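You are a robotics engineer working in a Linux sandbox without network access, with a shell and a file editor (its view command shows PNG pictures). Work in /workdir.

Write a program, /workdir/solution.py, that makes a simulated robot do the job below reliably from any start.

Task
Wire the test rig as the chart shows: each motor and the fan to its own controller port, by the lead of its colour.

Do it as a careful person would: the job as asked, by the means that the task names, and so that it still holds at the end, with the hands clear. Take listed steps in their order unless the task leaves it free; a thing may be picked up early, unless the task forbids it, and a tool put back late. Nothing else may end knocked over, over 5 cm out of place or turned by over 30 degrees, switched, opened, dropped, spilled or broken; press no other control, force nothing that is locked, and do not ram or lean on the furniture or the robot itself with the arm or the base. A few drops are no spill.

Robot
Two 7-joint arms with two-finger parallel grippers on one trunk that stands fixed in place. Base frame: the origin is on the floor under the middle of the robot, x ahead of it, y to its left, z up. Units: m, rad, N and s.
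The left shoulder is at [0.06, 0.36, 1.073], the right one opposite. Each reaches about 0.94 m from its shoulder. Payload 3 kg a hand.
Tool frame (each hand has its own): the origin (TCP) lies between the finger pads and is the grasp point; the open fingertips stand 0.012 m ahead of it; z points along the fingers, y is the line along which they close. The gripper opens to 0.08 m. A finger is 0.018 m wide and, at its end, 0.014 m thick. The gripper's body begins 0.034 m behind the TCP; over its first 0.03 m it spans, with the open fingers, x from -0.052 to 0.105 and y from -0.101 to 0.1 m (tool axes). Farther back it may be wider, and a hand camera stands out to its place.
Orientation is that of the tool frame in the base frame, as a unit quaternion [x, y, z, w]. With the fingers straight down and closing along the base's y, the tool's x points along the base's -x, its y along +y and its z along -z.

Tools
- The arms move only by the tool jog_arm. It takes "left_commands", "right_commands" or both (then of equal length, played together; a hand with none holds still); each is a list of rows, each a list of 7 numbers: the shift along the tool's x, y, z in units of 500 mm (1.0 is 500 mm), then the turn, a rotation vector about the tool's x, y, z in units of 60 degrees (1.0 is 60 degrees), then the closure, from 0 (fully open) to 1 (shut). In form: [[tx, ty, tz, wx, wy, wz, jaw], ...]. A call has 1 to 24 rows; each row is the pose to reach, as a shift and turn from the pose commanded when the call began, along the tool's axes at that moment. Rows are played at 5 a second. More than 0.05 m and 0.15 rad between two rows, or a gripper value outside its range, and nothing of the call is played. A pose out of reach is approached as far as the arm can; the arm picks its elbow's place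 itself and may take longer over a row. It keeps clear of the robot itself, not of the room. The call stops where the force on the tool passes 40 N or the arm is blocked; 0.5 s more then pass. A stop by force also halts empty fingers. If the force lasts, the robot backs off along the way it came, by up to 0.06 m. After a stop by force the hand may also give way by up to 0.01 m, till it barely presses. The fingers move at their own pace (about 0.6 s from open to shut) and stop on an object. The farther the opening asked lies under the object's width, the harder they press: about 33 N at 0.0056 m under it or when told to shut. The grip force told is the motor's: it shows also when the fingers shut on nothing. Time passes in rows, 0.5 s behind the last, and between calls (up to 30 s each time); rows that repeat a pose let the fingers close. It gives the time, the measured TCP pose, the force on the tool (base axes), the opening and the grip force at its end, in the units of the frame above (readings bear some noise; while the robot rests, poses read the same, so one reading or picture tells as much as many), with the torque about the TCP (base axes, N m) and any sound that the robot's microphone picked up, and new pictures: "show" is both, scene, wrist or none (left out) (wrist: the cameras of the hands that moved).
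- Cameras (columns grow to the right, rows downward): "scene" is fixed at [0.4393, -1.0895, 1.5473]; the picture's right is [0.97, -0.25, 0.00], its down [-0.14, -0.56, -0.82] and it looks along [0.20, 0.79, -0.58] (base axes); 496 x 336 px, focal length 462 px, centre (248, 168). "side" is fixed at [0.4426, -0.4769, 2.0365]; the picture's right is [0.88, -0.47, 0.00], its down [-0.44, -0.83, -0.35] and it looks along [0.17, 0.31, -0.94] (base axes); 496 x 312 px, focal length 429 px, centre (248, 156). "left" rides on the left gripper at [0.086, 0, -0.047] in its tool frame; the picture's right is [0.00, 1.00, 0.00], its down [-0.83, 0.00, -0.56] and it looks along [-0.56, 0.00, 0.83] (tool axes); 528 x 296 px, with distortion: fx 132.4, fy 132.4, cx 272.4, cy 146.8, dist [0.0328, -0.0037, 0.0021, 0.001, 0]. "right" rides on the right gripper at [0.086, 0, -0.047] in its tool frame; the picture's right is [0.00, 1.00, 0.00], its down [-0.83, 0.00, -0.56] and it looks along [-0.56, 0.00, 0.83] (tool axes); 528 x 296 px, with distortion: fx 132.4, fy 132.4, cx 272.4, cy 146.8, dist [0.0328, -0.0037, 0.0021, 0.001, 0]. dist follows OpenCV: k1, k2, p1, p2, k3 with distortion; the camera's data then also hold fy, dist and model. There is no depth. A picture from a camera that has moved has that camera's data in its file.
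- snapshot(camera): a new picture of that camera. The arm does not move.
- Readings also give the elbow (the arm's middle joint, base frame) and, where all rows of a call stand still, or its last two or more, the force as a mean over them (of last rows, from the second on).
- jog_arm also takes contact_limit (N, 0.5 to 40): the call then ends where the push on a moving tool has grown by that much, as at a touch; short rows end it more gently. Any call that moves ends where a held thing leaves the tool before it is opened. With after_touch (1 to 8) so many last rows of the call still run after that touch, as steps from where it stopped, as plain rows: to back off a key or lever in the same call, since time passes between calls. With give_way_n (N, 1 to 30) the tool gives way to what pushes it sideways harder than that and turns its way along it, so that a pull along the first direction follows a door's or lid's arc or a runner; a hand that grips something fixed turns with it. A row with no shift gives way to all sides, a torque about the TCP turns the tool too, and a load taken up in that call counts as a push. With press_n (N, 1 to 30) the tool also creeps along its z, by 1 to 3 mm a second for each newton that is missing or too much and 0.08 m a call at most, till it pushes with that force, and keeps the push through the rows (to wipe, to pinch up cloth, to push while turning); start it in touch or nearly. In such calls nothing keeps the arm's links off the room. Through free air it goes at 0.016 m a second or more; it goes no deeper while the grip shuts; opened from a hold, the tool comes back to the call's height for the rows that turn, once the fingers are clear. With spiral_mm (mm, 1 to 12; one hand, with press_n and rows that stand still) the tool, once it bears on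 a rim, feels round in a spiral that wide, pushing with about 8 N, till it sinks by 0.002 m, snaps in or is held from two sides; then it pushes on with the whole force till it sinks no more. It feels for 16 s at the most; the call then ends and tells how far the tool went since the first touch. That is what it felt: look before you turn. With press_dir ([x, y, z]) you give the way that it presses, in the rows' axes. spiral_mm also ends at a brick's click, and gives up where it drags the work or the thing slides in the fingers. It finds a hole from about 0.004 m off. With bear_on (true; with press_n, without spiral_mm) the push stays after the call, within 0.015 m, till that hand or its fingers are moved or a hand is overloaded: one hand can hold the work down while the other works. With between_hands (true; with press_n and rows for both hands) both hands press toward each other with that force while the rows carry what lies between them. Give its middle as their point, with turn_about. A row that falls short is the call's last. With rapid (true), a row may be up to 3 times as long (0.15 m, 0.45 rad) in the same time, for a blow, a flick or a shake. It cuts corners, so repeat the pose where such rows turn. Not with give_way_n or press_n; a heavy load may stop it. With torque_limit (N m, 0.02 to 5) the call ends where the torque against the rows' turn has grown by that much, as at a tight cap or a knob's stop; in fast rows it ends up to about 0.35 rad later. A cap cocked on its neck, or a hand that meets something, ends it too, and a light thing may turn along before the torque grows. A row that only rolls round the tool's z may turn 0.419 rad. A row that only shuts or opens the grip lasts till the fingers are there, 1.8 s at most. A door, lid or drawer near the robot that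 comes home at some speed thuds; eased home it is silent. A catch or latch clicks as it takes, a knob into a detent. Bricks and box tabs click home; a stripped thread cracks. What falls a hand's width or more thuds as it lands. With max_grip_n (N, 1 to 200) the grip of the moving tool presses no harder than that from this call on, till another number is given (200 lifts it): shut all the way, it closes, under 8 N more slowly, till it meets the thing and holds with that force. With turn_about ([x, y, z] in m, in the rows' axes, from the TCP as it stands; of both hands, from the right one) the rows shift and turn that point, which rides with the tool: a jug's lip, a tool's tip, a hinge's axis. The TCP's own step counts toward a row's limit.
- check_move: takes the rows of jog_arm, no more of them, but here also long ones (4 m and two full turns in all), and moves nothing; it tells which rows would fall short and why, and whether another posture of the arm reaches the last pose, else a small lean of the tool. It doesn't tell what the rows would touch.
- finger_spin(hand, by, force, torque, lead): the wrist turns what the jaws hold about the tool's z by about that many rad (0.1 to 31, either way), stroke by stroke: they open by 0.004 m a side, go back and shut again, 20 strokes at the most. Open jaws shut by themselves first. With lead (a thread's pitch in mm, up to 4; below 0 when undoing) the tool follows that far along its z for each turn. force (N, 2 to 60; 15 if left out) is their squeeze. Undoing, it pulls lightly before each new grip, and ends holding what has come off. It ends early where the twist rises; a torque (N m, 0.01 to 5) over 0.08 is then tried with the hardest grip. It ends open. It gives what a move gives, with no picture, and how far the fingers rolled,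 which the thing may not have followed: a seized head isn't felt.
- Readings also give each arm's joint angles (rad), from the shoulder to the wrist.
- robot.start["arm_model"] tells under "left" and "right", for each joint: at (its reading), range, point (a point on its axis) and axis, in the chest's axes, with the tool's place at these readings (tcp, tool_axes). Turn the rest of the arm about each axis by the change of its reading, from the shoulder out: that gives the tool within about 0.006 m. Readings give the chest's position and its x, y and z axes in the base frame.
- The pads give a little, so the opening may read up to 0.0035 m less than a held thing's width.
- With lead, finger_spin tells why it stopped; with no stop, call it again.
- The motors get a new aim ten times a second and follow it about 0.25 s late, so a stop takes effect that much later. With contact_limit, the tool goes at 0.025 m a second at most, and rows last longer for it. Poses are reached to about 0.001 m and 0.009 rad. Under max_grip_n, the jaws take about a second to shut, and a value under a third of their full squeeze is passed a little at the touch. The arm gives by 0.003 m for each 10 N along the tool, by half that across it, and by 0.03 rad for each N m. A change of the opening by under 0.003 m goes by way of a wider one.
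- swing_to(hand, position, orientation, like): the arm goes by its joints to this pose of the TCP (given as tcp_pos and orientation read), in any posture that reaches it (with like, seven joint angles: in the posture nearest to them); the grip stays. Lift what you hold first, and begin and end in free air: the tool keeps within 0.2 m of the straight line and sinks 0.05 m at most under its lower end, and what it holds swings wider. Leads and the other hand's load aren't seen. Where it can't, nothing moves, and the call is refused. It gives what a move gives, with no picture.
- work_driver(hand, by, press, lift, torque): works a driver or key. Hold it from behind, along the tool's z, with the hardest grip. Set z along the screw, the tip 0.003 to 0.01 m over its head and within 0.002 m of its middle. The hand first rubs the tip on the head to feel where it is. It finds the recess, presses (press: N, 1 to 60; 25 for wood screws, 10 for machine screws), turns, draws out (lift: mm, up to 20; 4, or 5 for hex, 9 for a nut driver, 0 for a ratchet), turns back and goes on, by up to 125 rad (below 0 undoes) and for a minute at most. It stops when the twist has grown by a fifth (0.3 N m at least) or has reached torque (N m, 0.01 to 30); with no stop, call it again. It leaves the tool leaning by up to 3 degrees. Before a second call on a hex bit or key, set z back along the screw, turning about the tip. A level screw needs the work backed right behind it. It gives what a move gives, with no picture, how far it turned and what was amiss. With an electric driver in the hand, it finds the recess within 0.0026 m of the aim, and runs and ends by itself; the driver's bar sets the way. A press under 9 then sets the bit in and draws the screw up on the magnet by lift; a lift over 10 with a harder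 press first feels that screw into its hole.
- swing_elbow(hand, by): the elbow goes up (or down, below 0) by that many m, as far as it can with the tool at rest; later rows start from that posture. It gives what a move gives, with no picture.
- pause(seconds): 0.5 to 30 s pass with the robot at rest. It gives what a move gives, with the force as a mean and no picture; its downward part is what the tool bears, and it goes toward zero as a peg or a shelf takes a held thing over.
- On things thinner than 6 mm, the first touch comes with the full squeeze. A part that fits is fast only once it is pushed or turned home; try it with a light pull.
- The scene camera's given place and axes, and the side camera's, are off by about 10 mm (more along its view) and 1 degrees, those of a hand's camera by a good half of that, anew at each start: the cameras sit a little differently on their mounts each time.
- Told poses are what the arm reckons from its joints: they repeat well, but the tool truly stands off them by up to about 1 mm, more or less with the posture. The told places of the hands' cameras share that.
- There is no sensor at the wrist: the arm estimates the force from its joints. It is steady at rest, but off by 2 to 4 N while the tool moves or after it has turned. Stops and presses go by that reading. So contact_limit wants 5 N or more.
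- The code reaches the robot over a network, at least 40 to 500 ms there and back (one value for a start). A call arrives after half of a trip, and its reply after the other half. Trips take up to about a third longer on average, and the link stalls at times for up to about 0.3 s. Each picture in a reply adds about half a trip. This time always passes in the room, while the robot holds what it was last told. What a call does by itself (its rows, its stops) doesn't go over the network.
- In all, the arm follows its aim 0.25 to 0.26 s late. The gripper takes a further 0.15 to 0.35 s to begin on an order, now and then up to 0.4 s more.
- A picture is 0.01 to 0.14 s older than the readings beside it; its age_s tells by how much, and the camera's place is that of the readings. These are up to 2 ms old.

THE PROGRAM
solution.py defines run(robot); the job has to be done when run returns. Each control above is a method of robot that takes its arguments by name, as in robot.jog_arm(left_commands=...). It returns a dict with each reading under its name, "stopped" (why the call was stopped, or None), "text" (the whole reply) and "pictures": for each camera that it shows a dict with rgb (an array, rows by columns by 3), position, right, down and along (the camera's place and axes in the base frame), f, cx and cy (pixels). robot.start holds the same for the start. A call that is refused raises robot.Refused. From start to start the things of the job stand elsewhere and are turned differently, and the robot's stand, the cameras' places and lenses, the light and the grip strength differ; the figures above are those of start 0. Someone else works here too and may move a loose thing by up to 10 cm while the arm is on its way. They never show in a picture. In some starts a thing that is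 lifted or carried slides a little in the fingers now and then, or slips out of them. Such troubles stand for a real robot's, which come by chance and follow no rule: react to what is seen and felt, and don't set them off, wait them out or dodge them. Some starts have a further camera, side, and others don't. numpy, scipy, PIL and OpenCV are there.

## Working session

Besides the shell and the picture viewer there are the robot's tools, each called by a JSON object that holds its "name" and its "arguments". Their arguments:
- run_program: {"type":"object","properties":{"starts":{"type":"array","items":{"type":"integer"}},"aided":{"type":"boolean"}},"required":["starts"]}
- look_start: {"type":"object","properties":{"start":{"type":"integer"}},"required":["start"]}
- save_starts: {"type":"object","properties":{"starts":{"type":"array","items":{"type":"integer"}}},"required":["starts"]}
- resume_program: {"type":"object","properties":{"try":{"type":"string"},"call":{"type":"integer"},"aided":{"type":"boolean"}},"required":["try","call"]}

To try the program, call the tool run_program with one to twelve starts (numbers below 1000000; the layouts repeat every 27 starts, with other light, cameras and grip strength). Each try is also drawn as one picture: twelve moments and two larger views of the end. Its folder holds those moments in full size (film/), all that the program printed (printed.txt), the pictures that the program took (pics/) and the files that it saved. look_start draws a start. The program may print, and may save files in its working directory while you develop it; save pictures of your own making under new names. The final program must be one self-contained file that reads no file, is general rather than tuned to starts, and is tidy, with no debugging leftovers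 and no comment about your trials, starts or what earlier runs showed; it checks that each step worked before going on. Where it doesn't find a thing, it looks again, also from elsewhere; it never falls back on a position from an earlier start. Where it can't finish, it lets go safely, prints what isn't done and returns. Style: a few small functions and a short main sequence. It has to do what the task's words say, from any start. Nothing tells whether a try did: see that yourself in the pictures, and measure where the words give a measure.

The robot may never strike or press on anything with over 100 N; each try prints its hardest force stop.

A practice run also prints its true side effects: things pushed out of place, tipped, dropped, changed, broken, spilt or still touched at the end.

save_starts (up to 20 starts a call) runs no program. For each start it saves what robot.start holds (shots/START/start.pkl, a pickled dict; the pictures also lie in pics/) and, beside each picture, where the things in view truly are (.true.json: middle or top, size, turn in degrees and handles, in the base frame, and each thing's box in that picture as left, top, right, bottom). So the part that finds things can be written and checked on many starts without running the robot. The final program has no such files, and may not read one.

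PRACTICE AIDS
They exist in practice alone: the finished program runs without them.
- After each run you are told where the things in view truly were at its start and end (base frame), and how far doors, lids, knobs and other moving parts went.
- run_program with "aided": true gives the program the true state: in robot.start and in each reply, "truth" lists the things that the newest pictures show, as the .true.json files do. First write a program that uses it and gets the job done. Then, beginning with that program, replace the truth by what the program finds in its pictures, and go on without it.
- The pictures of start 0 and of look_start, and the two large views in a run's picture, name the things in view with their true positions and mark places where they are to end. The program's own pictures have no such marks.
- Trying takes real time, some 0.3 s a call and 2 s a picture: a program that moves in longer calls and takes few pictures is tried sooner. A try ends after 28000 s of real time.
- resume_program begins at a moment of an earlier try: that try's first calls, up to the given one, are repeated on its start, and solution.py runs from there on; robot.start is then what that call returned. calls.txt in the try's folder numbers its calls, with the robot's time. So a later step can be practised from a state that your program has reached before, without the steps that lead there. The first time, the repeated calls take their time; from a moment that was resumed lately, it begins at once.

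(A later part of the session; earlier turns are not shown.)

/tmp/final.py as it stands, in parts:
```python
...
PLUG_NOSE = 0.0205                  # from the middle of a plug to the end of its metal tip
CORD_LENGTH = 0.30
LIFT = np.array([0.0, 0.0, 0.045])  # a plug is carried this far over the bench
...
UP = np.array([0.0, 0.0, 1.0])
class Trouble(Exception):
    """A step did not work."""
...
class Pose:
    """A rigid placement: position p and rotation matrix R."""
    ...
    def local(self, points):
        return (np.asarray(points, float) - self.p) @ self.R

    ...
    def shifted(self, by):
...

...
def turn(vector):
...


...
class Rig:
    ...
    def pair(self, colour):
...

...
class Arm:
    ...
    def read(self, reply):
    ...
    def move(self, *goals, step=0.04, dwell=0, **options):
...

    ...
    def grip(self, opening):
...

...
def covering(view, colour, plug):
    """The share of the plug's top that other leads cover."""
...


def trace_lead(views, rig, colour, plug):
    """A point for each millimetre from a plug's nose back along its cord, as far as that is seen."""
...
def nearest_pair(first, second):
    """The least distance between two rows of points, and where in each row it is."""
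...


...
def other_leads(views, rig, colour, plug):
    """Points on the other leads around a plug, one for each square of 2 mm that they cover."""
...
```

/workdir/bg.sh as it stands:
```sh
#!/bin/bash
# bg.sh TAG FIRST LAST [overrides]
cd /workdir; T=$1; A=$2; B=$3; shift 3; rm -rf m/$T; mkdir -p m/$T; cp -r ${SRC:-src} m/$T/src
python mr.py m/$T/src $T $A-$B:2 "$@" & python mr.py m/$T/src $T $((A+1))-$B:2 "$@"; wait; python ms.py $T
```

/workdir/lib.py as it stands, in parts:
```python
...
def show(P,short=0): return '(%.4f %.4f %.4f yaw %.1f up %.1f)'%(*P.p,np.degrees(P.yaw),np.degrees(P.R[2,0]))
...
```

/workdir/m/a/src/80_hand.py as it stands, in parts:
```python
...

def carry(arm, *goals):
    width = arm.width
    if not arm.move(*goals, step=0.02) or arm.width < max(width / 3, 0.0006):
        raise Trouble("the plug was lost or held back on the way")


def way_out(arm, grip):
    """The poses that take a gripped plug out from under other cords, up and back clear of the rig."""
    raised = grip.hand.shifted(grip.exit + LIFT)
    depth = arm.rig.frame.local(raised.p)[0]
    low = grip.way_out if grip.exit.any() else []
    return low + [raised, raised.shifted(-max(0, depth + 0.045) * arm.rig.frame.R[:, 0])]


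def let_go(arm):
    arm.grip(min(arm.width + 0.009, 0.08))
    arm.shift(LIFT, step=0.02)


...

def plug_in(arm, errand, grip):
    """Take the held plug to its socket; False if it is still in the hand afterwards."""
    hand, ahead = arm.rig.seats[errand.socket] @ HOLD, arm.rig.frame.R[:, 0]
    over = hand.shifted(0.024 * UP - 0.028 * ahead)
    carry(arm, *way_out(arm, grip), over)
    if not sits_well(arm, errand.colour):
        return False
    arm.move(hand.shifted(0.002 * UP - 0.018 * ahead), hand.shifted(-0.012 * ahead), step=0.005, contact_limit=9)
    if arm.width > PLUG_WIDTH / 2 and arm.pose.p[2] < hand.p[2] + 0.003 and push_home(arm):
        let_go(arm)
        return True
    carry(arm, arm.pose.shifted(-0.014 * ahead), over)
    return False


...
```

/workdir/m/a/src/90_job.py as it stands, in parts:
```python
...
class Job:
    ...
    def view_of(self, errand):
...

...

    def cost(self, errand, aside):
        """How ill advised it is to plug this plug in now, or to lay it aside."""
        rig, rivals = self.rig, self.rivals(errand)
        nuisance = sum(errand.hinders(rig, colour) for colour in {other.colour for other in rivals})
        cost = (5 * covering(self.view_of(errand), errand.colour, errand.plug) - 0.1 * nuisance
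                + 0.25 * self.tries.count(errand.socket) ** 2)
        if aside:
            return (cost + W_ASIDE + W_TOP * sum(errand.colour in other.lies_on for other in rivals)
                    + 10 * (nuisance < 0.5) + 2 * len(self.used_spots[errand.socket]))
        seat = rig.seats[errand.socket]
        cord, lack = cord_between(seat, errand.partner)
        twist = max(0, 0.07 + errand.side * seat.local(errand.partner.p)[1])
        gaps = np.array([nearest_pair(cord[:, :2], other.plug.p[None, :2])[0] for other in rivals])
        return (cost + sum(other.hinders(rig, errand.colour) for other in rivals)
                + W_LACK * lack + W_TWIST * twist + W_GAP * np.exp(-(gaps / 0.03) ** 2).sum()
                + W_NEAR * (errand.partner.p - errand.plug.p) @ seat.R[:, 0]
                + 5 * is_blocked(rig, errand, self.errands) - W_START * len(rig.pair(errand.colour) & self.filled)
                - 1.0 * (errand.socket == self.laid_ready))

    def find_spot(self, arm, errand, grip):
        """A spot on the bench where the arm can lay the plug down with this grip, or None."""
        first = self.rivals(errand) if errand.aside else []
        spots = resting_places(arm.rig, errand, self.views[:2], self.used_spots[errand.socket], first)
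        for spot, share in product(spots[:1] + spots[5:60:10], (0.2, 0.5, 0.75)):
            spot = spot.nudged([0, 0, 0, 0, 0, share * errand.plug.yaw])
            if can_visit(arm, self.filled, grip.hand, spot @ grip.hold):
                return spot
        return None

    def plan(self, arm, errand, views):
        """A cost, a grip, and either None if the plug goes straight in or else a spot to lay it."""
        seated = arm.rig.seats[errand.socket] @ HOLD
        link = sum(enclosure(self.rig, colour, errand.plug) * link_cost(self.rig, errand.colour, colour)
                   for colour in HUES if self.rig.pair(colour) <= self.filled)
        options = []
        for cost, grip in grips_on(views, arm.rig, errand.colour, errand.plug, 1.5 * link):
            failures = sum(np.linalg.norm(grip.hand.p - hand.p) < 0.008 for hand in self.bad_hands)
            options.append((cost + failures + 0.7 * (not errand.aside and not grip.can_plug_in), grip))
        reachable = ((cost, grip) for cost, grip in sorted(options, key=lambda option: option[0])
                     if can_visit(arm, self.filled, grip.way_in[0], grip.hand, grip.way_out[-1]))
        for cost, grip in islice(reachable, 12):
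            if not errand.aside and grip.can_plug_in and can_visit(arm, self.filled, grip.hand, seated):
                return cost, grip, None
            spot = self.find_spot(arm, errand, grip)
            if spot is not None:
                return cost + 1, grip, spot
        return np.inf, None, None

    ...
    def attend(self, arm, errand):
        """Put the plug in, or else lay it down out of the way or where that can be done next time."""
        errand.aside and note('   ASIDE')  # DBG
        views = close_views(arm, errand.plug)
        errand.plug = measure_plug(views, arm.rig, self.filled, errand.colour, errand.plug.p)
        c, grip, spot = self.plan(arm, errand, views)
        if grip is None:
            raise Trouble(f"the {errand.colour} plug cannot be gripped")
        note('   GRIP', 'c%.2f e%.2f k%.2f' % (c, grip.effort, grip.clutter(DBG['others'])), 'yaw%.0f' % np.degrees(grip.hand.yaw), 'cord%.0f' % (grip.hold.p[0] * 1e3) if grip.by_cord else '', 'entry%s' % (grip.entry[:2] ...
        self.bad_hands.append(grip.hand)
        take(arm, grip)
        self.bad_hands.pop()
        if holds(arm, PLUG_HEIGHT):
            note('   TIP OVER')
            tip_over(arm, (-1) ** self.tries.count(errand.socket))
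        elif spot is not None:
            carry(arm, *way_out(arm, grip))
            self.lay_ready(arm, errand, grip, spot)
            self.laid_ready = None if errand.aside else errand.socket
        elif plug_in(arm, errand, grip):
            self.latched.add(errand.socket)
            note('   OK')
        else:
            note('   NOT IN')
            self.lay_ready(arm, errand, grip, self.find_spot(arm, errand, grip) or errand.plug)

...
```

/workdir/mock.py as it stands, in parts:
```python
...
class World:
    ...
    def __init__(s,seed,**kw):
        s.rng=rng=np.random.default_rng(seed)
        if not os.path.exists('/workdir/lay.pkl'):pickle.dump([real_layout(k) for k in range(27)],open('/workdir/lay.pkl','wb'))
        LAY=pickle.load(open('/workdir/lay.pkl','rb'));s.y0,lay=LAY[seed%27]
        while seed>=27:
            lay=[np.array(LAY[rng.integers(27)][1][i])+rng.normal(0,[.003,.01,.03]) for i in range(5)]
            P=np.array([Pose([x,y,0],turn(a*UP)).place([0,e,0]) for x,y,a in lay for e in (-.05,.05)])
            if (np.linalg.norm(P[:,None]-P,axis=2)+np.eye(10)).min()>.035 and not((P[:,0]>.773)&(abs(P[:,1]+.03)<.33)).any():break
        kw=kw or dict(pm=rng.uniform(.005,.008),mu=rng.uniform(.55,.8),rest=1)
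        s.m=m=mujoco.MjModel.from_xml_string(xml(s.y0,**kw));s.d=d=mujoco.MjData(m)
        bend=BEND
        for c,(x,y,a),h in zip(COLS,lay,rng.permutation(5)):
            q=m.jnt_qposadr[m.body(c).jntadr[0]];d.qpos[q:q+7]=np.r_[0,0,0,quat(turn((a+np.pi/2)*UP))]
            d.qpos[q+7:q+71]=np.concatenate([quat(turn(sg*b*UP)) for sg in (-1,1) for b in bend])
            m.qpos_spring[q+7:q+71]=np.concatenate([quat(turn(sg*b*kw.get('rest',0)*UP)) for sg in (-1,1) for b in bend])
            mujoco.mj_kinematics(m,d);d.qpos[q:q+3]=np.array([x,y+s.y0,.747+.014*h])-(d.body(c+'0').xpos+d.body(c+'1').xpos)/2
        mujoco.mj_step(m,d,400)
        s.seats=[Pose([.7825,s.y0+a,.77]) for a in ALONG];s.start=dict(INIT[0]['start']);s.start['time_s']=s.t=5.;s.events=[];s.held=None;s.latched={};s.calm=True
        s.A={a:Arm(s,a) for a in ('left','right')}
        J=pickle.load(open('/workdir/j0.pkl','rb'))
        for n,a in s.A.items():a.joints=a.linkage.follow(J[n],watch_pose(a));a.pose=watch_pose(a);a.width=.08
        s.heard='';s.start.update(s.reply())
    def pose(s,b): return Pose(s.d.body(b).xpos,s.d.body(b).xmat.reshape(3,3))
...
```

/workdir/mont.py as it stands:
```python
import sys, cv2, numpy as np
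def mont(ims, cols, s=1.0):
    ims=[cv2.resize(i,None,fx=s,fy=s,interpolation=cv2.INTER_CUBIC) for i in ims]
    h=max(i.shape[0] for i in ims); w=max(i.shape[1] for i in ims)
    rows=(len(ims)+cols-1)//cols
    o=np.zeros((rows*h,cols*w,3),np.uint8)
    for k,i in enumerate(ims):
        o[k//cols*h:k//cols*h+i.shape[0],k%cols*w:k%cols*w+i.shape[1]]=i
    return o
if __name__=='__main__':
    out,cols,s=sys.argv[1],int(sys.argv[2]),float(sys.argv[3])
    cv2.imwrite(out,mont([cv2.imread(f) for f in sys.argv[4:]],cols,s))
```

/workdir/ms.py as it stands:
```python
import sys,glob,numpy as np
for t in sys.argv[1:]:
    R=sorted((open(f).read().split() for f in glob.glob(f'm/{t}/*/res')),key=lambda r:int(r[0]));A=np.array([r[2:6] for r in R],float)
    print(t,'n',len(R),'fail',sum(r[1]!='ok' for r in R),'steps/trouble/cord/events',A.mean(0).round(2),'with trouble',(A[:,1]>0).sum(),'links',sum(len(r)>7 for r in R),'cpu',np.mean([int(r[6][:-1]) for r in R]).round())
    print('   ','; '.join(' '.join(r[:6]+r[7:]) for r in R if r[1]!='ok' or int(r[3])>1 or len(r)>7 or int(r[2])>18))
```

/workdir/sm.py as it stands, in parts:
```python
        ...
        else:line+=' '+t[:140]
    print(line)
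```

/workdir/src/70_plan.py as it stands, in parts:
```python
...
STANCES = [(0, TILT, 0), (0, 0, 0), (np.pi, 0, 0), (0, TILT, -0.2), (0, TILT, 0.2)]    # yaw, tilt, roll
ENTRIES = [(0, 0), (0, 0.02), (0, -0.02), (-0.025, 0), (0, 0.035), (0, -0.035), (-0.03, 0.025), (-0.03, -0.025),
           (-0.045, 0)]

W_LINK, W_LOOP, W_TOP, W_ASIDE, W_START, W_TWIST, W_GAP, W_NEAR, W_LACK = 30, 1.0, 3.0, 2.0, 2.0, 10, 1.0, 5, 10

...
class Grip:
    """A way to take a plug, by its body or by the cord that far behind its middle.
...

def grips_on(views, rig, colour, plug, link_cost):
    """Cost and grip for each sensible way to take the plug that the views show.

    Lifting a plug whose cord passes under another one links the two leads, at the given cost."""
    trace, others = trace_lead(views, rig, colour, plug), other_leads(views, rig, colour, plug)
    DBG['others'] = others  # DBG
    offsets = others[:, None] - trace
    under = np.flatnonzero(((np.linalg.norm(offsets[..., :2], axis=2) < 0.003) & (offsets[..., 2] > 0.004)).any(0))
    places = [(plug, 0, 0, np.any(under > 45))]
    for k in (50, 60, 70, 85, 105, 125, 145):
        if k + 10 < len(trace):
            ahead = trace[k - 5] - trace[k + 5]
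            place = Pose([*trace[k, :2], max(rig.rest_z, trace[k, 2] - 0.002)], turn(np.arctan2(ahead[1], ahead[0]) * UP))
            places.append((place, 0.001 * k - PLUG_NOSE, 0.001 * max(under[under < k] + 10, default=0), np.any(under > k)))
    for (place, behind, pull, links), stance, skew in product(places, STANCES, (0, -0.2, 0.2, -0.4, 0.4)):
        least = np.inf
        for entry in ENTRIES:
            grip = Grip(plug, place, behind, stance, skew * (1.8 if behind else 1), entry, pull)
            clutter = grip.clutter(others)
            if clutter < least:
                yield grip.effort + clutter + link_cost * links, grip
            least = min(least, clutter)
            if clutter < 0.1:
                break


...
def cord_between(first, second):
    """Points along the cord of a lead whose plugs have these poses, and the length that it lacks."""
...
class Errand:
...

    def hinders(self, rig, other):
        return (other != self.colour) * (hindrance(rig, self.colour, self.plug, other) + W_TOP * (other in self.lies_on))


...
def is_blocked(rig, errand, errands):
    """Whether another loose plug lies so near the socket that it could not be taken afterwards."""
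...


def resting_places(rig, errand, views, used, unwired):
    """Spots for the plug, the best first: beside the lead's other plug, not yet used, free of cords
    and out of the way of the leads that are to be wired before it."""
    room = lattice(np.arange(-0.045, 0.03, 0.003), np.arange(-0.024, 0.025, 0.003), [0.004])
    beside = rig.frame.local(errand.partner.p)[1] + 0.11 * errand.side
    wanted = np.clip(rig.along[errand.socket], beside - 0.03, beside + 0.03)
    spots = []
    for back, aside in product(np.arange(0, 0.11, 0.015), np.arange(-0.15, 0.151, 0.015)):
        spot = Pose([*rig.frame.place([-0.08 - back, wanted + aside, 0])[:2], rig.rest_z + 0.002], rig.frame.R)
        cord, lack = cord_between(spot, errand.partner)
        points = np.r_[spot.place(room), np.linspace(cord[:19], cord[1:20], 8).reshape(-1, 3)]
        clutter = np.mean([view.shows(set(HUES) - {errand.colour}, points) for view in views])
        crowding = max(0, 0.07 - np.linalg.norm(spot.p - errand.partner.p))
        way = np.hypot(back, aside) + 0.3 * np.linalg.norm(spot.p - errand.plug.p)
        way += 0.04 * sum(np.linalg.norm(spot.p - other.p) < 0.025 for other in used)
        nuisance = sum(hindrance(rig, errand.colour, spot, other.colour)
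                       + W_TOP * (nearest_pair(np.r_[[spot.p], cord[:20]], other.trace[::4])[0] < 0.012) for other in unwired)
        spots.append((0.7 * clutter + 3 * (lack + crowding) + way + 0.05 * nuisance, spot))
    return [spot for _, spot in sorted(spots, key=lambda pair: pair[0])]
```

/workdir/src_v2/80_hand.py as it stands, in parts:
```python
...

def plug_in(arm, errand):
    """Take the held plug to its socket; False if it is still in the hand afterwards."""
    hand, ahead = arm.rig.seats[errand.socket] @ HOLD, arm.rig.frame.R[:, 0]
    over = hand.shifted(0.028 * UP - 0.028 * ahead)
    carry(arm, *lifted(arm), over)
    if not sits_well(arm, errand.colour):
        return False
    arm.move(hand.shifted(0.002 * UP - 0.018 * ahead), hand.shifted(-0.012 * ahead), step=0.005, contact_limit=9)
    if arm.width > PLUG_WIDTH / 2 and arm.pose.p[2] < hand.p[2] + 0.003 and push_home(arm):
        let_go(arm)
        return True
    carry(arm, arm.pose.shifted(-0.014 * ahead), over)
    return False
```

```bash
cd /workdir && cat > mf.py <<'E'
import cv2,numpy as np,sys
from mont import mont
R=[]
for a in sys.argv[2:]:
    s,*r=a.split(':');r=[int(x) for x in r[0].split('-')] if r else [0,99]
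    im=cv2.imread(f'/workdir/m/{sys.argv[1]}/{s}/film.png');T=[im[r:r+150,c:c+400] for r in range(0,im.shape[0],150) for c in range(0,im.shape[1],400)];T=[cv2.resize(t,(320,120),interpolation=cv2.INTER_AREA) for t in T if t.std()>1][r[0]:r[-1]+1]
    cv2.putText(T[0],s,(0,22),0,.7,(255,255,255),2);R+=T
cv2.imwrite('/workdir/v/a.png',mont(R,5))
E
sed -i 's/^    print(line)$/    out(line)/; s/if not re.fullmatch(\(.*\),l):print(l)/if not re.fullmatch(\1,l):print(re.sub(r"( MISSING \\{[^}]*\\})+",r"\\1",re.sub(r" held\\([^)]*\\) push 0s\\([^)]*\\)| BADFIND[^]]*\\]","",l)))/' sm.py
python sm.py ../m/a/42 ../m/a/46 ../m/a/63 ../m/a/27; python mf.py a 42 46 63 27
```

```text
== ../m/a/42
[4] R orange 6: @0.773 -0.395 -12° c0.40 e0.40 k0.00 yaw11  w15.2 OK
[53] R yellow 7: ASIDE @0.701 -0.143 -21° c1.00 e0.00 k0.00 yaw-21 STAGE 0.670 -0.064 -4 w15.2
[99] R green 8: @0.676 -0.227 -38° cov0.12 c0.87 e0.15 k0.72 yaw-38 entry[-20. 16.]  w15.2 OK
[124] L red 2: ASIDE @0.655 0.051 25° c1.10 e0.00 k0.10 yaw25 STAGE 0.715 0.156 4 w15.2
[170] R yellow 7: @0.757 -0.134 19° cov0.06 c2.54 e0.84 k0.00 yaw-20 cord-109 PULL[-104. -18.] STAGE 0.715 -0.215 3 w3.4 <182:heard: pop | taut> TROUBLE the plug was lost or held back on the way MISSING {0, 1, 2, 3, 4, 5, 6, 7, 8, 9}
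Not wired: red, blue, yellow, green, orange (no loose plug is in sight and within reach). GAVE UP ['red', 'blue', 'yellow', 'green', 'orange'] no loose plug is in sight and within reach
== ../m/a/46
[4] L red 2: @0.773 0.270 24° c1.85 e0.15 k0.00 yaw24 cord-34 STAGE 0.715 0.226 4 w3.4
[51] L red 0: @0.718 0.350 59° c0.40 e0.40 k0.00 yaw36  w15.2 OK
[99] R green 5: @0.698 -0.091 29° c0.35 e0.12 k0.23 yaw29 entry[ 10. -17.]  <109:touch> dz6.0 TROUBLE something is in the fingers' way
[117] R green 5: @0.698 -0.091 29° c1.85 e0.15 k0.00 yaw29 cord-34 STAGE 0.715 -0.095 5 w3.4
[237] R yellow 7: @0.677 -0.066 -30° cov0.08 c0.88 e0.27 k0.61 yaw-30 entry[-39. 22.]  w20.8 TROUBLE the fingers did not shut on the lead alone
[256] R yellow 7: @0.680 -0.064 -30° cov0.08 c1.95 e0.25 k0.00 yaw-30 cord-34 PULL[-30. 18.] STAGE 0.715 -0.115 -6 w3.4
[279] R yellow 7: @0.710 -0.127 -36° z0.7488 up-10.3 c0.04 e0.00 k0.04 yaw-36  w15.2 OK
[303] L blue 1: @0.679 0.122 -16° c0.58 e0.27 k0.31 yaw-16 entry[-43. 13.]  w15.2 OK
[327] L blue 3: @0.650 0.009 -65° c0.12 e0.12 k0.00 yaw-65 entry[-18. -8.]  w15.2 OK END 15
== ../m/a/63
[102] L blue 1: ASIDE @0.704 0.054 14° c1.03 e0.00 k0.03 yaw14 STAGE 0.610 0.018 2 w19.2 TROUBLE the fingers did not shut on the lead alone
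[121] R blue 3: ASIDE @0.732 -0.047 13° c1.20 e0.00 k0.20 yaw13 STAGE 0.625 -0.057 2 w18.8 TROUBLE the fingers did not shut on the lead alone
[140] L blue 1: ASIDE @0.706 0.053 14° c1.76 e0.27 k0.49 yaw14 cord-34 entry[ 5. -19.] STAGE 0.610 0.030 2 <150:touch> w3.4
[162] L yellow 4: ASIDE @0.749 0.075 14° c1.00 e0.00 k0.00 yaw14 STAGE 0.700 -0.008 2 w15.2
[184] L red 2: @0.618 0.072 8° c0.53 e0.40 k0.13 yaw31  w15.2 OK
[233] R blue 3: @0.726 -0.051 36° c1.23 e0.20 k1.03 yaw25  w20.4 TROUBLE the fingers did not shut on the lead alone
[253] R blue 3: @0.727 -0.051 36° c2.50 e0.64 k0.16 yaw30 cord-109 entry[-10. 17.] STAGE 0.715 -0.043 7 w3.4
[275] R blue 3: @0.714 -0.051 6° z0.7516 up2.7 c0.07 e0.00 k0.07 yaw6  w15.2 OK
[323] R yellow 7: @0.752 -0.014 42° c0.40 e0.40 k0.00 yaw19  w15.2 OK
[347] R yellow 4: @0.708 0.007 50° c0.21 e0.15 k0.06 yaw50 entry[-16. -19.]  w15.2 OK END 16
== ../m/a/27
[100] L blue 1: ASIDE @0.675 0.007 4° c1.35 e0.00 k0.35 yaw4 STAGE 0.610 0.055 0 w15.2
[122] L red 2: ASIDE @0.615 0.015 7° z0.7492 up4.8 c1.15 e0.00 k0.15 yaw7 STAGE 0.685 0.111 1 w15.2
[144] R yellow 4: ASIDE @0.737 0.039 10° c1.00 e0.00 k0.00 yaw10 STAGE 0.685 -0.045 2 w15.2
[214] R blue 3: ASIDE @0.677 -0.098 -57° c1.00 e0.00 k0.00 yaw-57 STAGE 0.640 -0.087 -11 w15.2
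[285] R blue 3: @0.669 -0.099 -66° c0.06 e0.00 k0.06 yaw-66  w15.2 OK
[309] R yellow 4: @0.700 -0.021 61° cov0.08 c0.48 e0.27 k0.21 yaw61 entry[-22. -39.]  w21.2 TROUBLE the fingers did not shut on the lead alone
[329] R yellow 4: @0.704 -0.024 60° cov0.09 c2.00 e0.30 k0.00 yaw60 cord-44 PULL[-17. -30.] STAGE 0.715 -0.100 12 w3.4
[352] R yellow 4: @0.715 -0.093 33° w15.2 OK END 16
```

View /workdir/v/a.png

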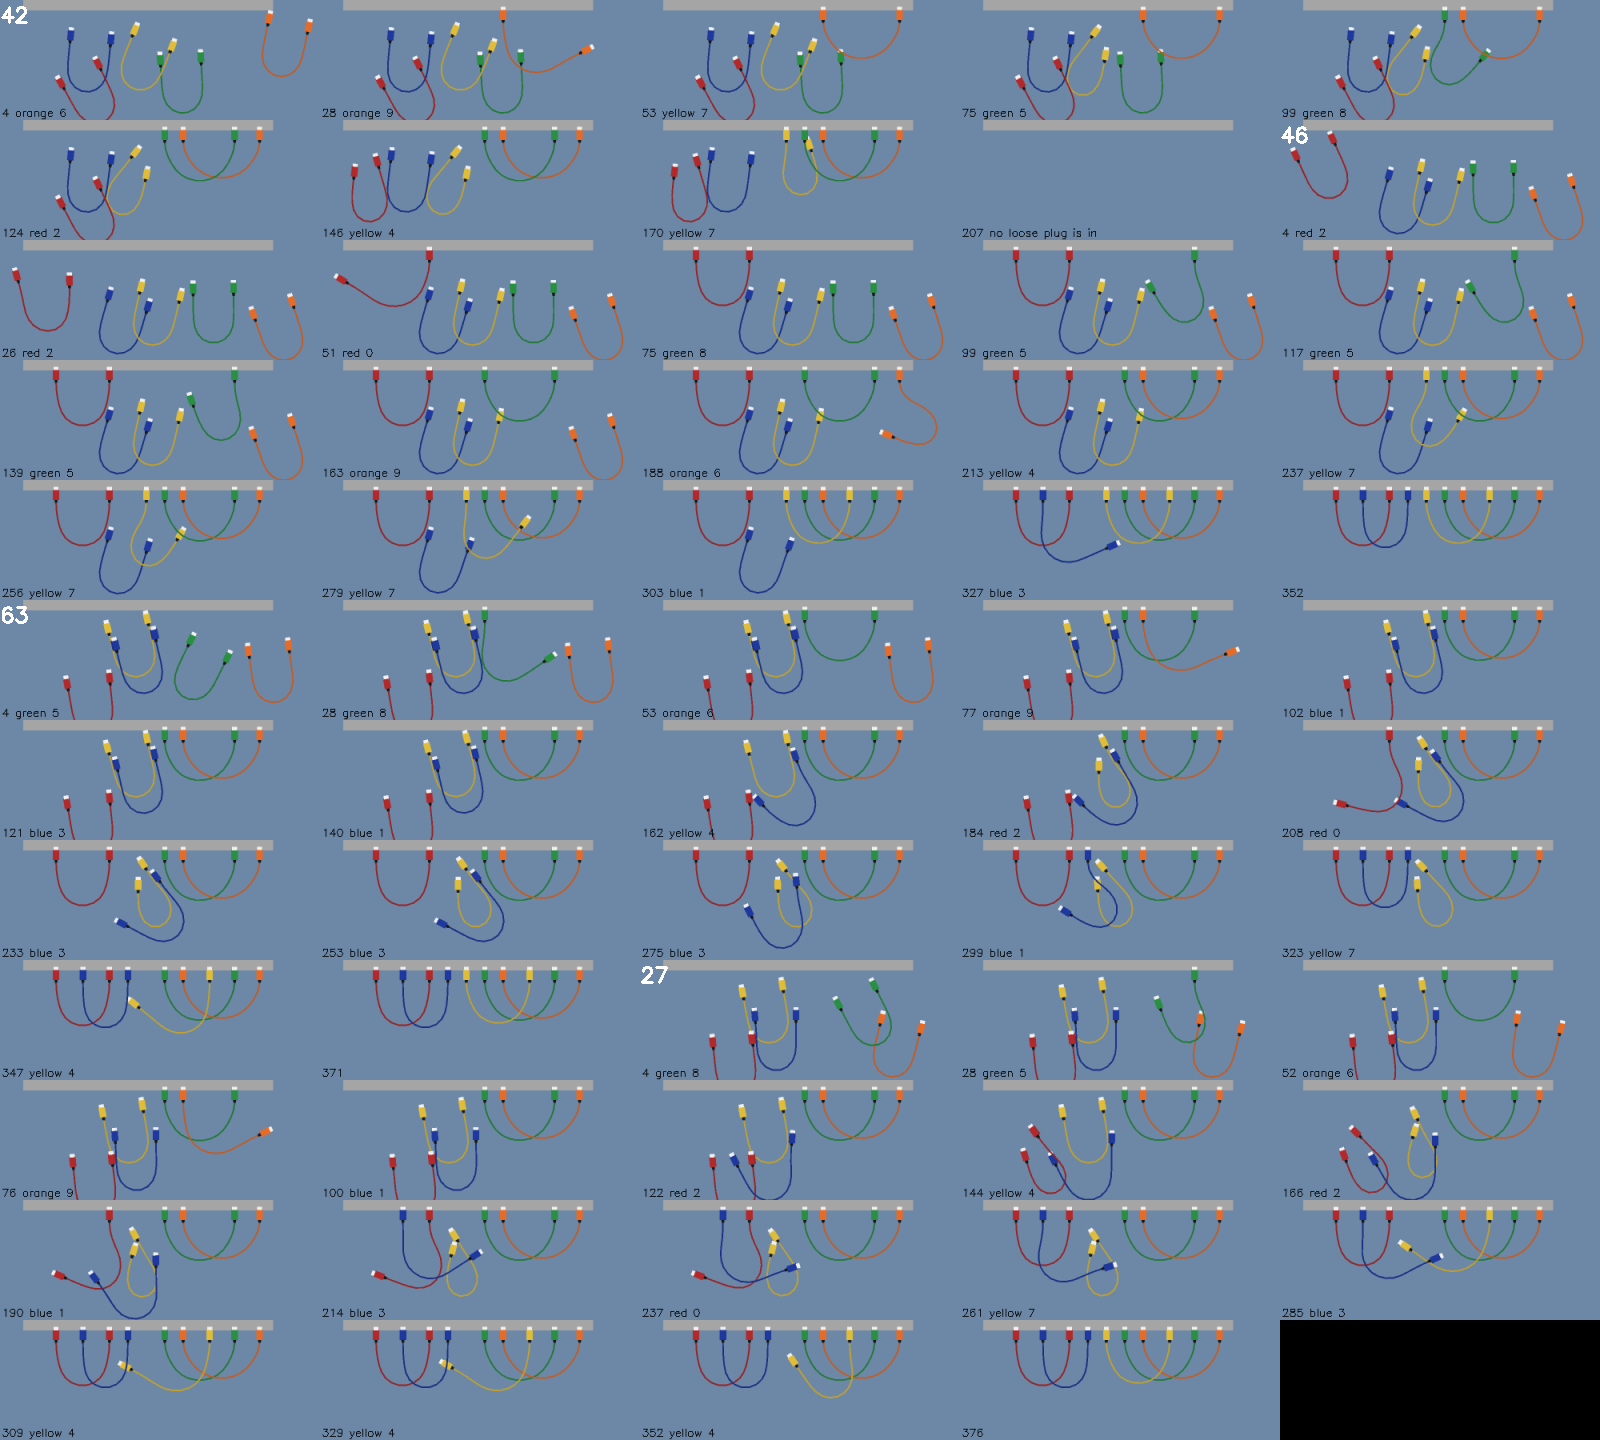

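```bash
cd /workdir && python - <<'E'
s=open('src/70_plan.py').read()
a=s.index("def grips_on");b=s.index("        least = np.inf")
s=s[:a]+'''def grip_places(rig, errand, trace, others):
    """Places to take a lead: the pose, the distance behind the plug's middle, the pull that frees
    the plug from the cords that cross over the lead, and whether any cross over it farther back."""
    offsets = others[:, None] - trace
    under = np.flatnonzero(((np.linalg.norm(offsets[..., :2], axis=2) < 0.003) & (offsets[..., 2] > 0.004)).any(0))
    yield errand.plug, 0, 0, np.any(under > 45)
    for k in (50, 60, 70, 85, 105, 125, 145):
        if k + 10 < len(trace):
            dx, dy, _ = trace[k - 5] - trace[k + 5]
            place = Pose([*trace[k, :2], max(rig.rest_z, trace[k, 2] - 0.002)], turn(np.arctan2(dy, dx) * UP))
            behind = 0.001 * k - PLUG_NOSE
            slack = max(0, CORD_LENGTH + 0.01 - behind - np.linalg.norm(place.p - errand.partner.p))
            yield place, behind, min(0.001 * max(under[under < k] + 10, default=0), slack), np.any(under > k)


def grips_on(views, rig, errand, linking):
    """Cost and grip for each sensible way to take the plug that the views show.

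    Lifting a lead that passes under another one farther back links the two, which costs that much."""
    trace = trace_lead(views, rig, errand.colour, errand.plug)
    others = other_leads(views, rig, errand.colour, errand.plug)
    DBG['others'] = others  # DBG
    for (place, behind, pull, links), stance, skew in product(grip_places(rig, errand, trace, others), STANCES, SKEWS):
'''+s[b:]
s=s.replace("Grip(plug, place, behind, stance, skew * (1.8","Grip(errand.plug, place, behind, stance, skew * (1.8").replace("link_cost * links","linking * links").replace("ENTRIES = [","SKEWS = (0, -0.2, 0.2, -0.4, 0.4)\nENTRIES = [")
s=s.replace("crowding = max(0, 0.07 - np.linalg.norm(spot.p - errand.partner.p))\n","").replace("        \n        way = np.hypot","\n        way = np.hypot").replace("                way = np.hypot","        way = np.hypot").replace("3 * (lack + crowding)","3 * (lack + errand.twist(spot))").replace("np.arange(0, 0.11, 0.015)","np.arange(0, 0.1, 0.015)")
s=s.replace('''    def hinders(''','''    def twist(self, place):
        """How much too near the other plug, or how far past it, this place would bring the plug."""
        return max(0, 0.08 + self.side * place.local(self.partner.p)[1])

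    def hinders(''')
open('src/70_plan.py','w').write(s)

s=open('src/80_hand.py').read()
a=s.index("def carry");b=s.index("def let_go(")
s=s[:a]+'''def carry(arm, *goals):
    width = arm.width
    if not arm.move(*goals, step=0.02, contact_limit=12) or arm.width < max(width / 3, 0.0006):
        raise Trouble("the plug was lost or held back on the way")


def lift_out(arm, grip):
    """Draw a gripped plug out from under other cords, then take it up and back, clear of the rig."""
    if grip.exit.any():
        arm.move(*grip.way_out, step=0.01, contact_limit=7)
    raised = Pose([*arm.pose.p[:2], grip.hand.p[2]] + LIFT, grip.hand.R)
    depth = arm.rig.frame.local(raised.p)[0]
    carry(arm, raised, raised.shifted(-max(0, depth + 0.045) * arm.rig.frame.R[:, 0]))


'''+s[b:]
s=s.replace("carry(arm, *way_out(arm, grip), over)","carry(arm, over)").replace("def plug_in(arm, errand, grip)","def plug_in(arm, errand)")
open('src/80_hand.py','w').write(s)

s=open('src/90_job.py').read()
a=s.index("        nuisance = sum(");b=s.index("    def find_spot")
s=s[:a]+'''        cost = (5 * covering(self.view_of(errand), errand.colour, errand.plug)
                + 0.25 * self.tries.count(errand.socket) ** 2)
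        seat = rig.seats[errand.socket]
        if aside:
            left_over = [self.obstacles(colour) - errand.hinders(rig, colour)
                         for colour in {other.colour for other in rivals} if errand.hinders(rig, colour) > 0.5]
            return (cost + W_ASIDE + 0.3 * min(left_over, default=30) + 2 * len(self.used_spots[errand.socket])
                    + W_TOP * sum(errand.colour in other.lies_on for other in rivals)
                    + 10 * max(0, 0.12 + seat.local(errand.plug.p)[0]))
        cord, lack = cord_between(seat, errand.partner)
        gaps = np.array([nearest_pair(cord[:, :2], other.plug.p[None, :2])[0] for other in rivals])
        return (cost + self.obstacles(errand.colour) - 0.3 * len(errand.lies_on)
                + W_LACK * lack + W_TWIST * errand.twist(seat) + W_GAP * np.exp(-(gaps / 0.03) ** 2).sum()
                + W_NEAR * (errand.partner.p - errand.plug.p) @ seat.R[:, 0]
                + 5 * is_blocked(rig, errand, self.errands) - W_START * len(rig.pair(errand.colour) & self.filled)
                - 1.0 * (errand.socket == self.laid_ready))

'''+s[b:]
s=s.replace('''    def cost(''','''    def obstacles(self, colour):
        return sum(errand.hinders(self.rig, colour) for errand in self.errands)

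    def cost(''')
s=s.replace("grips_on(views, arm.rig, errand.colour, errand.plug, 1.5 * link)","grips_on(views, arm.rig, errand, 1.5 * link)")
s=s.replace('''count(errand.socket))
        elif spot is not None:
            carry(arm, *way_out(arm, grip))
''','''count(errand.socket))
            return
        lift_out(arm, grip)
        if spot is not None:
''').replace("plug_in(arm, errand, grip)","plug_in(arm, errand)")
open('src/90_job.py','w').write(s)
s=open('src/70_plan.py').read()
s=s.replace("= 30, 1.0, 3.0, 2.0, 2.0, 10, 1.0, 5, 10","= 30, 1.0, 3.0, 1.3, 2.0, 20, 1.0, 5, 8")
open('src/70_plan.py','w').write(s)
s=open('mock.py').read()
s=s.replace("        kw=kw or","        lay=[(max(x,.606),y,a) for x,y,a in lay]\n        kw=kw or")
open('mock.py','w').write(s)
E
while pgrep -f "mr.py m/" >/dev/null; do sleep 5; done; cat m/a.log; python mr.py src t 42 & python mr.py src t 27; wait; cat m/t/{42,27}/res; nohup ./bg.sh b 27 126 > m/b.log 2>&1 &
```

```text
Still running in the background as job /tmp/bash_jobs.1000/be505c089804 (pid 5545).
```

```bash
cd /workdir && sleep 240; cat /tmp/bash_jobs.1000/be505c089804/std*
```

```text
WARNING: Nan, Inf or huge value in QACC at DOF 112. The simulation is unstable. Time = 19.3760.

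a n 100 fail 4 steps/trouble/cord/events [11.65  0.19  0.63  0.1 ] with trouble 16 links 2 cpu 38.0
    42 FAIL 8 1 1 2; 46 ok 15 2 3 0; 62 ok 11 0 0 0 by2; 63 ok 16 3 2 0; 75 FAIL 9 0 0 0; 88 ok 11 0 0 0 rb3; 99 FAIL 36 0 2 0; 117 FAIL 12 1 2 0
```

```bash
cd /workdir && python sm.py ../m/a/99 | head -9;  python sm.py ../m/a/117; python mf.py a 99:0-14 117;  cat /tmp/bash_jobs.1000/be505c089804/std* | tail -2
```

```text
== ../m/a/99
[4] R orange 6: @0.627 -0.197 -20° c0.25 e0.00 k0.25 yaw-20  w15.2 OK
[77] R green 8: @0.679 -0.188 -38° cov0.12 c1.97 e0.27 k0.00 yaw-39 cord-34 PULL[-33. 26.] STAGE 0.715 -0.213 -7 w3.4
[123] L blue 3: ASIDE @0.725 0.082 -24° c1.00 e0.00 k0.00 yaw-25 STAGE 0.640 0.023 -4 w15.2
[169] R yellow 7: @0.747 0.012 -7° mis0.26 w12.4 TIP OVER
[189] R yellow 7: @0.749 0.033 8° mis0.37 ERR[ 0.1 1.5 -1.8 0.2 3. 6.2] w12.4 TIP OVER
[208] R yellow 7: @0.751 0.026 0° mis0.26 w12.4 TIP OVER
[227] R yellow 7: @0.750 0.047 15° mis0.29 w12.4 TIP OVER
[294] R yellow 7: @0.754 0.036 10° mis0.25 w12.4 TIP OVER
== ../m/a/117
[28] R green 5: @0.755 -0.066 36° c0.40 e0.40 k0.00 yaw13  w15.2 OK
[77] R orange 9: @0.748 -0.311 -37° c0.40 e0.40 k0.00 yaw-14  w15.2 OK
[101] L yellow 4: ASIDE @0.714 0.089 21° c1.01 e0.00 k0.01 yaw21 STAGE 0.655 -0.050 4 w15.2
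[123] L red 0: @0.598 0.276 26° z0.7481 up0.0 w15.2 OK
[147] R blue 3: ASIDE @0.711 -0.054 -20° z0.7481 up6.2 c1.72 e0.62 k0.10 yaw-29 cord-89 PULL[-62. 25.] STAGE 0.685 0.012 -4 w3.4
[193] L blue 1: @0.705 0.051 -40° c0.06 e0.00 k0.06 yaw-40  w15.2 OK
[217] L blue 3: @0.678 -0.020 -40° c0.61 e0.12 k0.49 yaw-40 entry[13. 15.]  w15.2 OK
[242] R yellow 7: @0.752 0.036 85° z0.7767 up10.8 c6.60 e1.57 k0.00 yaw49 cord-54 STAGE 0.715 -0.130 17 w0.0 TROUBLE the fingers did not shut on the lead alone
[260] L yellow 4: @0.600 0.009 112° w15.2 OK
Not wired: yellow (no loose plug is in sight and within reach). GAVE UP ['yellow'] no loose plug is in sight and within reach
a n 100 fail 4 steps/trouble/cord/events [11.65  0.19  0.63  0.1 ] with trouble 16 links 2 cpu 38.0
    42 FAIL 8 1 1 2; 46 ok 15 2 3 0; 62 ok 11 0 0 0 by2; 63 ok 16 3 2 0; 75 FAIL 9 0 0 0; 88 ok 11 0 0 0 rb3; 99 FAIL 36 0 2 0; 117 FAIL 12 1 2 0
```

View /workdir/v/a.png

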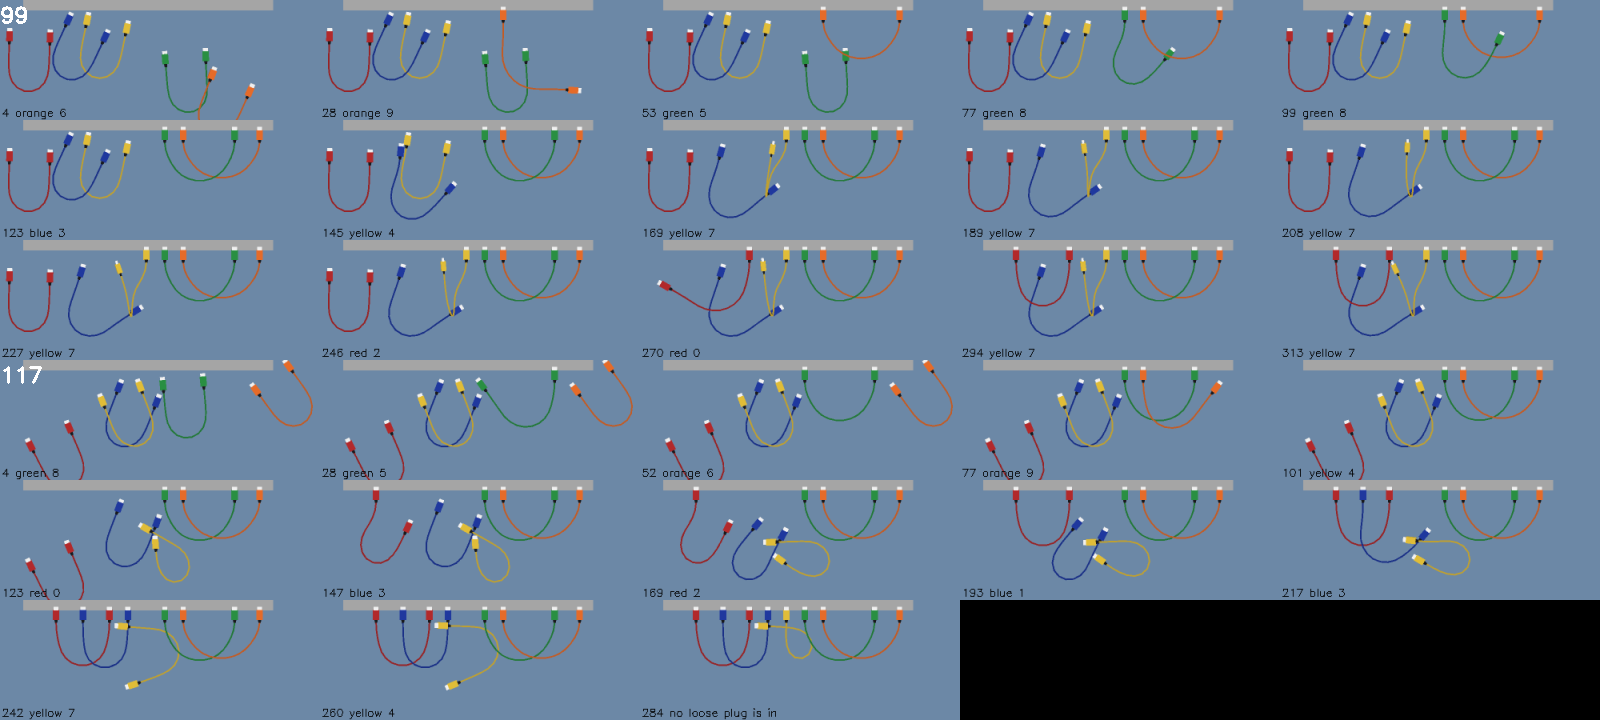

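```bash
cd /workdir && cat /tmp/bash_jobs.1000/be505c089804/stdout | tail -20; cat /tmp/bash_jobs.1000/be505c089804/stderr | tail; tail -5 m/b.log; python ms.py a b; wc -l src/*.py
```

```text
WARNING: Nan, Inf or huge value in QACC at DOF 112. The simulation is unstable. Time = 19.3760.

a n 100 fail 4 steps/trouble/cord/events [11.65  0.19  0.63  0.1 ] with trouble 16 links 2 cpu 38.0
    42 FAIL 8 1 1 2; 46 ok 15 2 3 0; 62 ok 11 0 0 0 by2; 63 ok 16 3 2 0; 75 FAIL 9 0 0 0; 88 ok 11 0 0 0 rb3; 99 FAIL 36 0 2 0; 117 FAIL 12 1 2 0
42 ok 12 0 0 0 44s 
27 ok 13 0 0 0 48s 
a n 100 fail 4 steps/trouble/cord/events [11.65  0.19  0.63  0.1 ] with trouble 16 links 2 cpu 38.0
    42 FAIL 8 1 1 2; 46 ok 15 2 3 0; 62 ok 11 0 0 0 by2; 63 ok 16 3 2 0; 75 FAIL 9 0 0 0; 88 ok 11 0 0 0 rb3; 99 FAIL 36 0 2 0; 117 FAIL 12 1 2 0
   73 src/00_head.py
   81 src/10_view.py
  167 src/20_rig.py
  118 src/30_plug.py
  121 src/40_arm.py
   60 src/50_survey.py
  135 src/60_find.py
  193 src/70_plan.py
  129 src/80_hand.py
  202 src/90_job.py
 1279 total/workdir/ms.py:4: RuntimeWarning: Mean of empty slice.
  print(t,'n',len(R),'fail',sum(r[1]!='ok' for r in R),'steps/trouble/cord/events',A.mean(0).round(2),'with trouble',(A[:,1]>0).sum(),'links',sum(len(r)>7 for r in R),'cpu',np.mean([int(r[6][:-1]) for r in R]).round())
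numpy/_core/_methods.py:144: RuntimeWarning: invalid value encountered in scalar divide
  ret = ret.dtype.type(ret / rcount)
Traceback (most recent call last):
  File "/workdir/ms.py", line 4, in <module>
    print(t,'n',len(R),'fail',sum(r[1]!='ok' for r in R),'steps/trouble/cord/events',A.mean(0).round(2),'with trouble',(A[:,1]>0).sum(),'links',sum(len(r)>7 for r in R),'cpu',np.mean([int(r[6][:-1]) for r in R]).round())
                                                                                                                        ~^^^^^
IndexError: too many indices for array: array is 1-dimensional, but 2 were indexed
```

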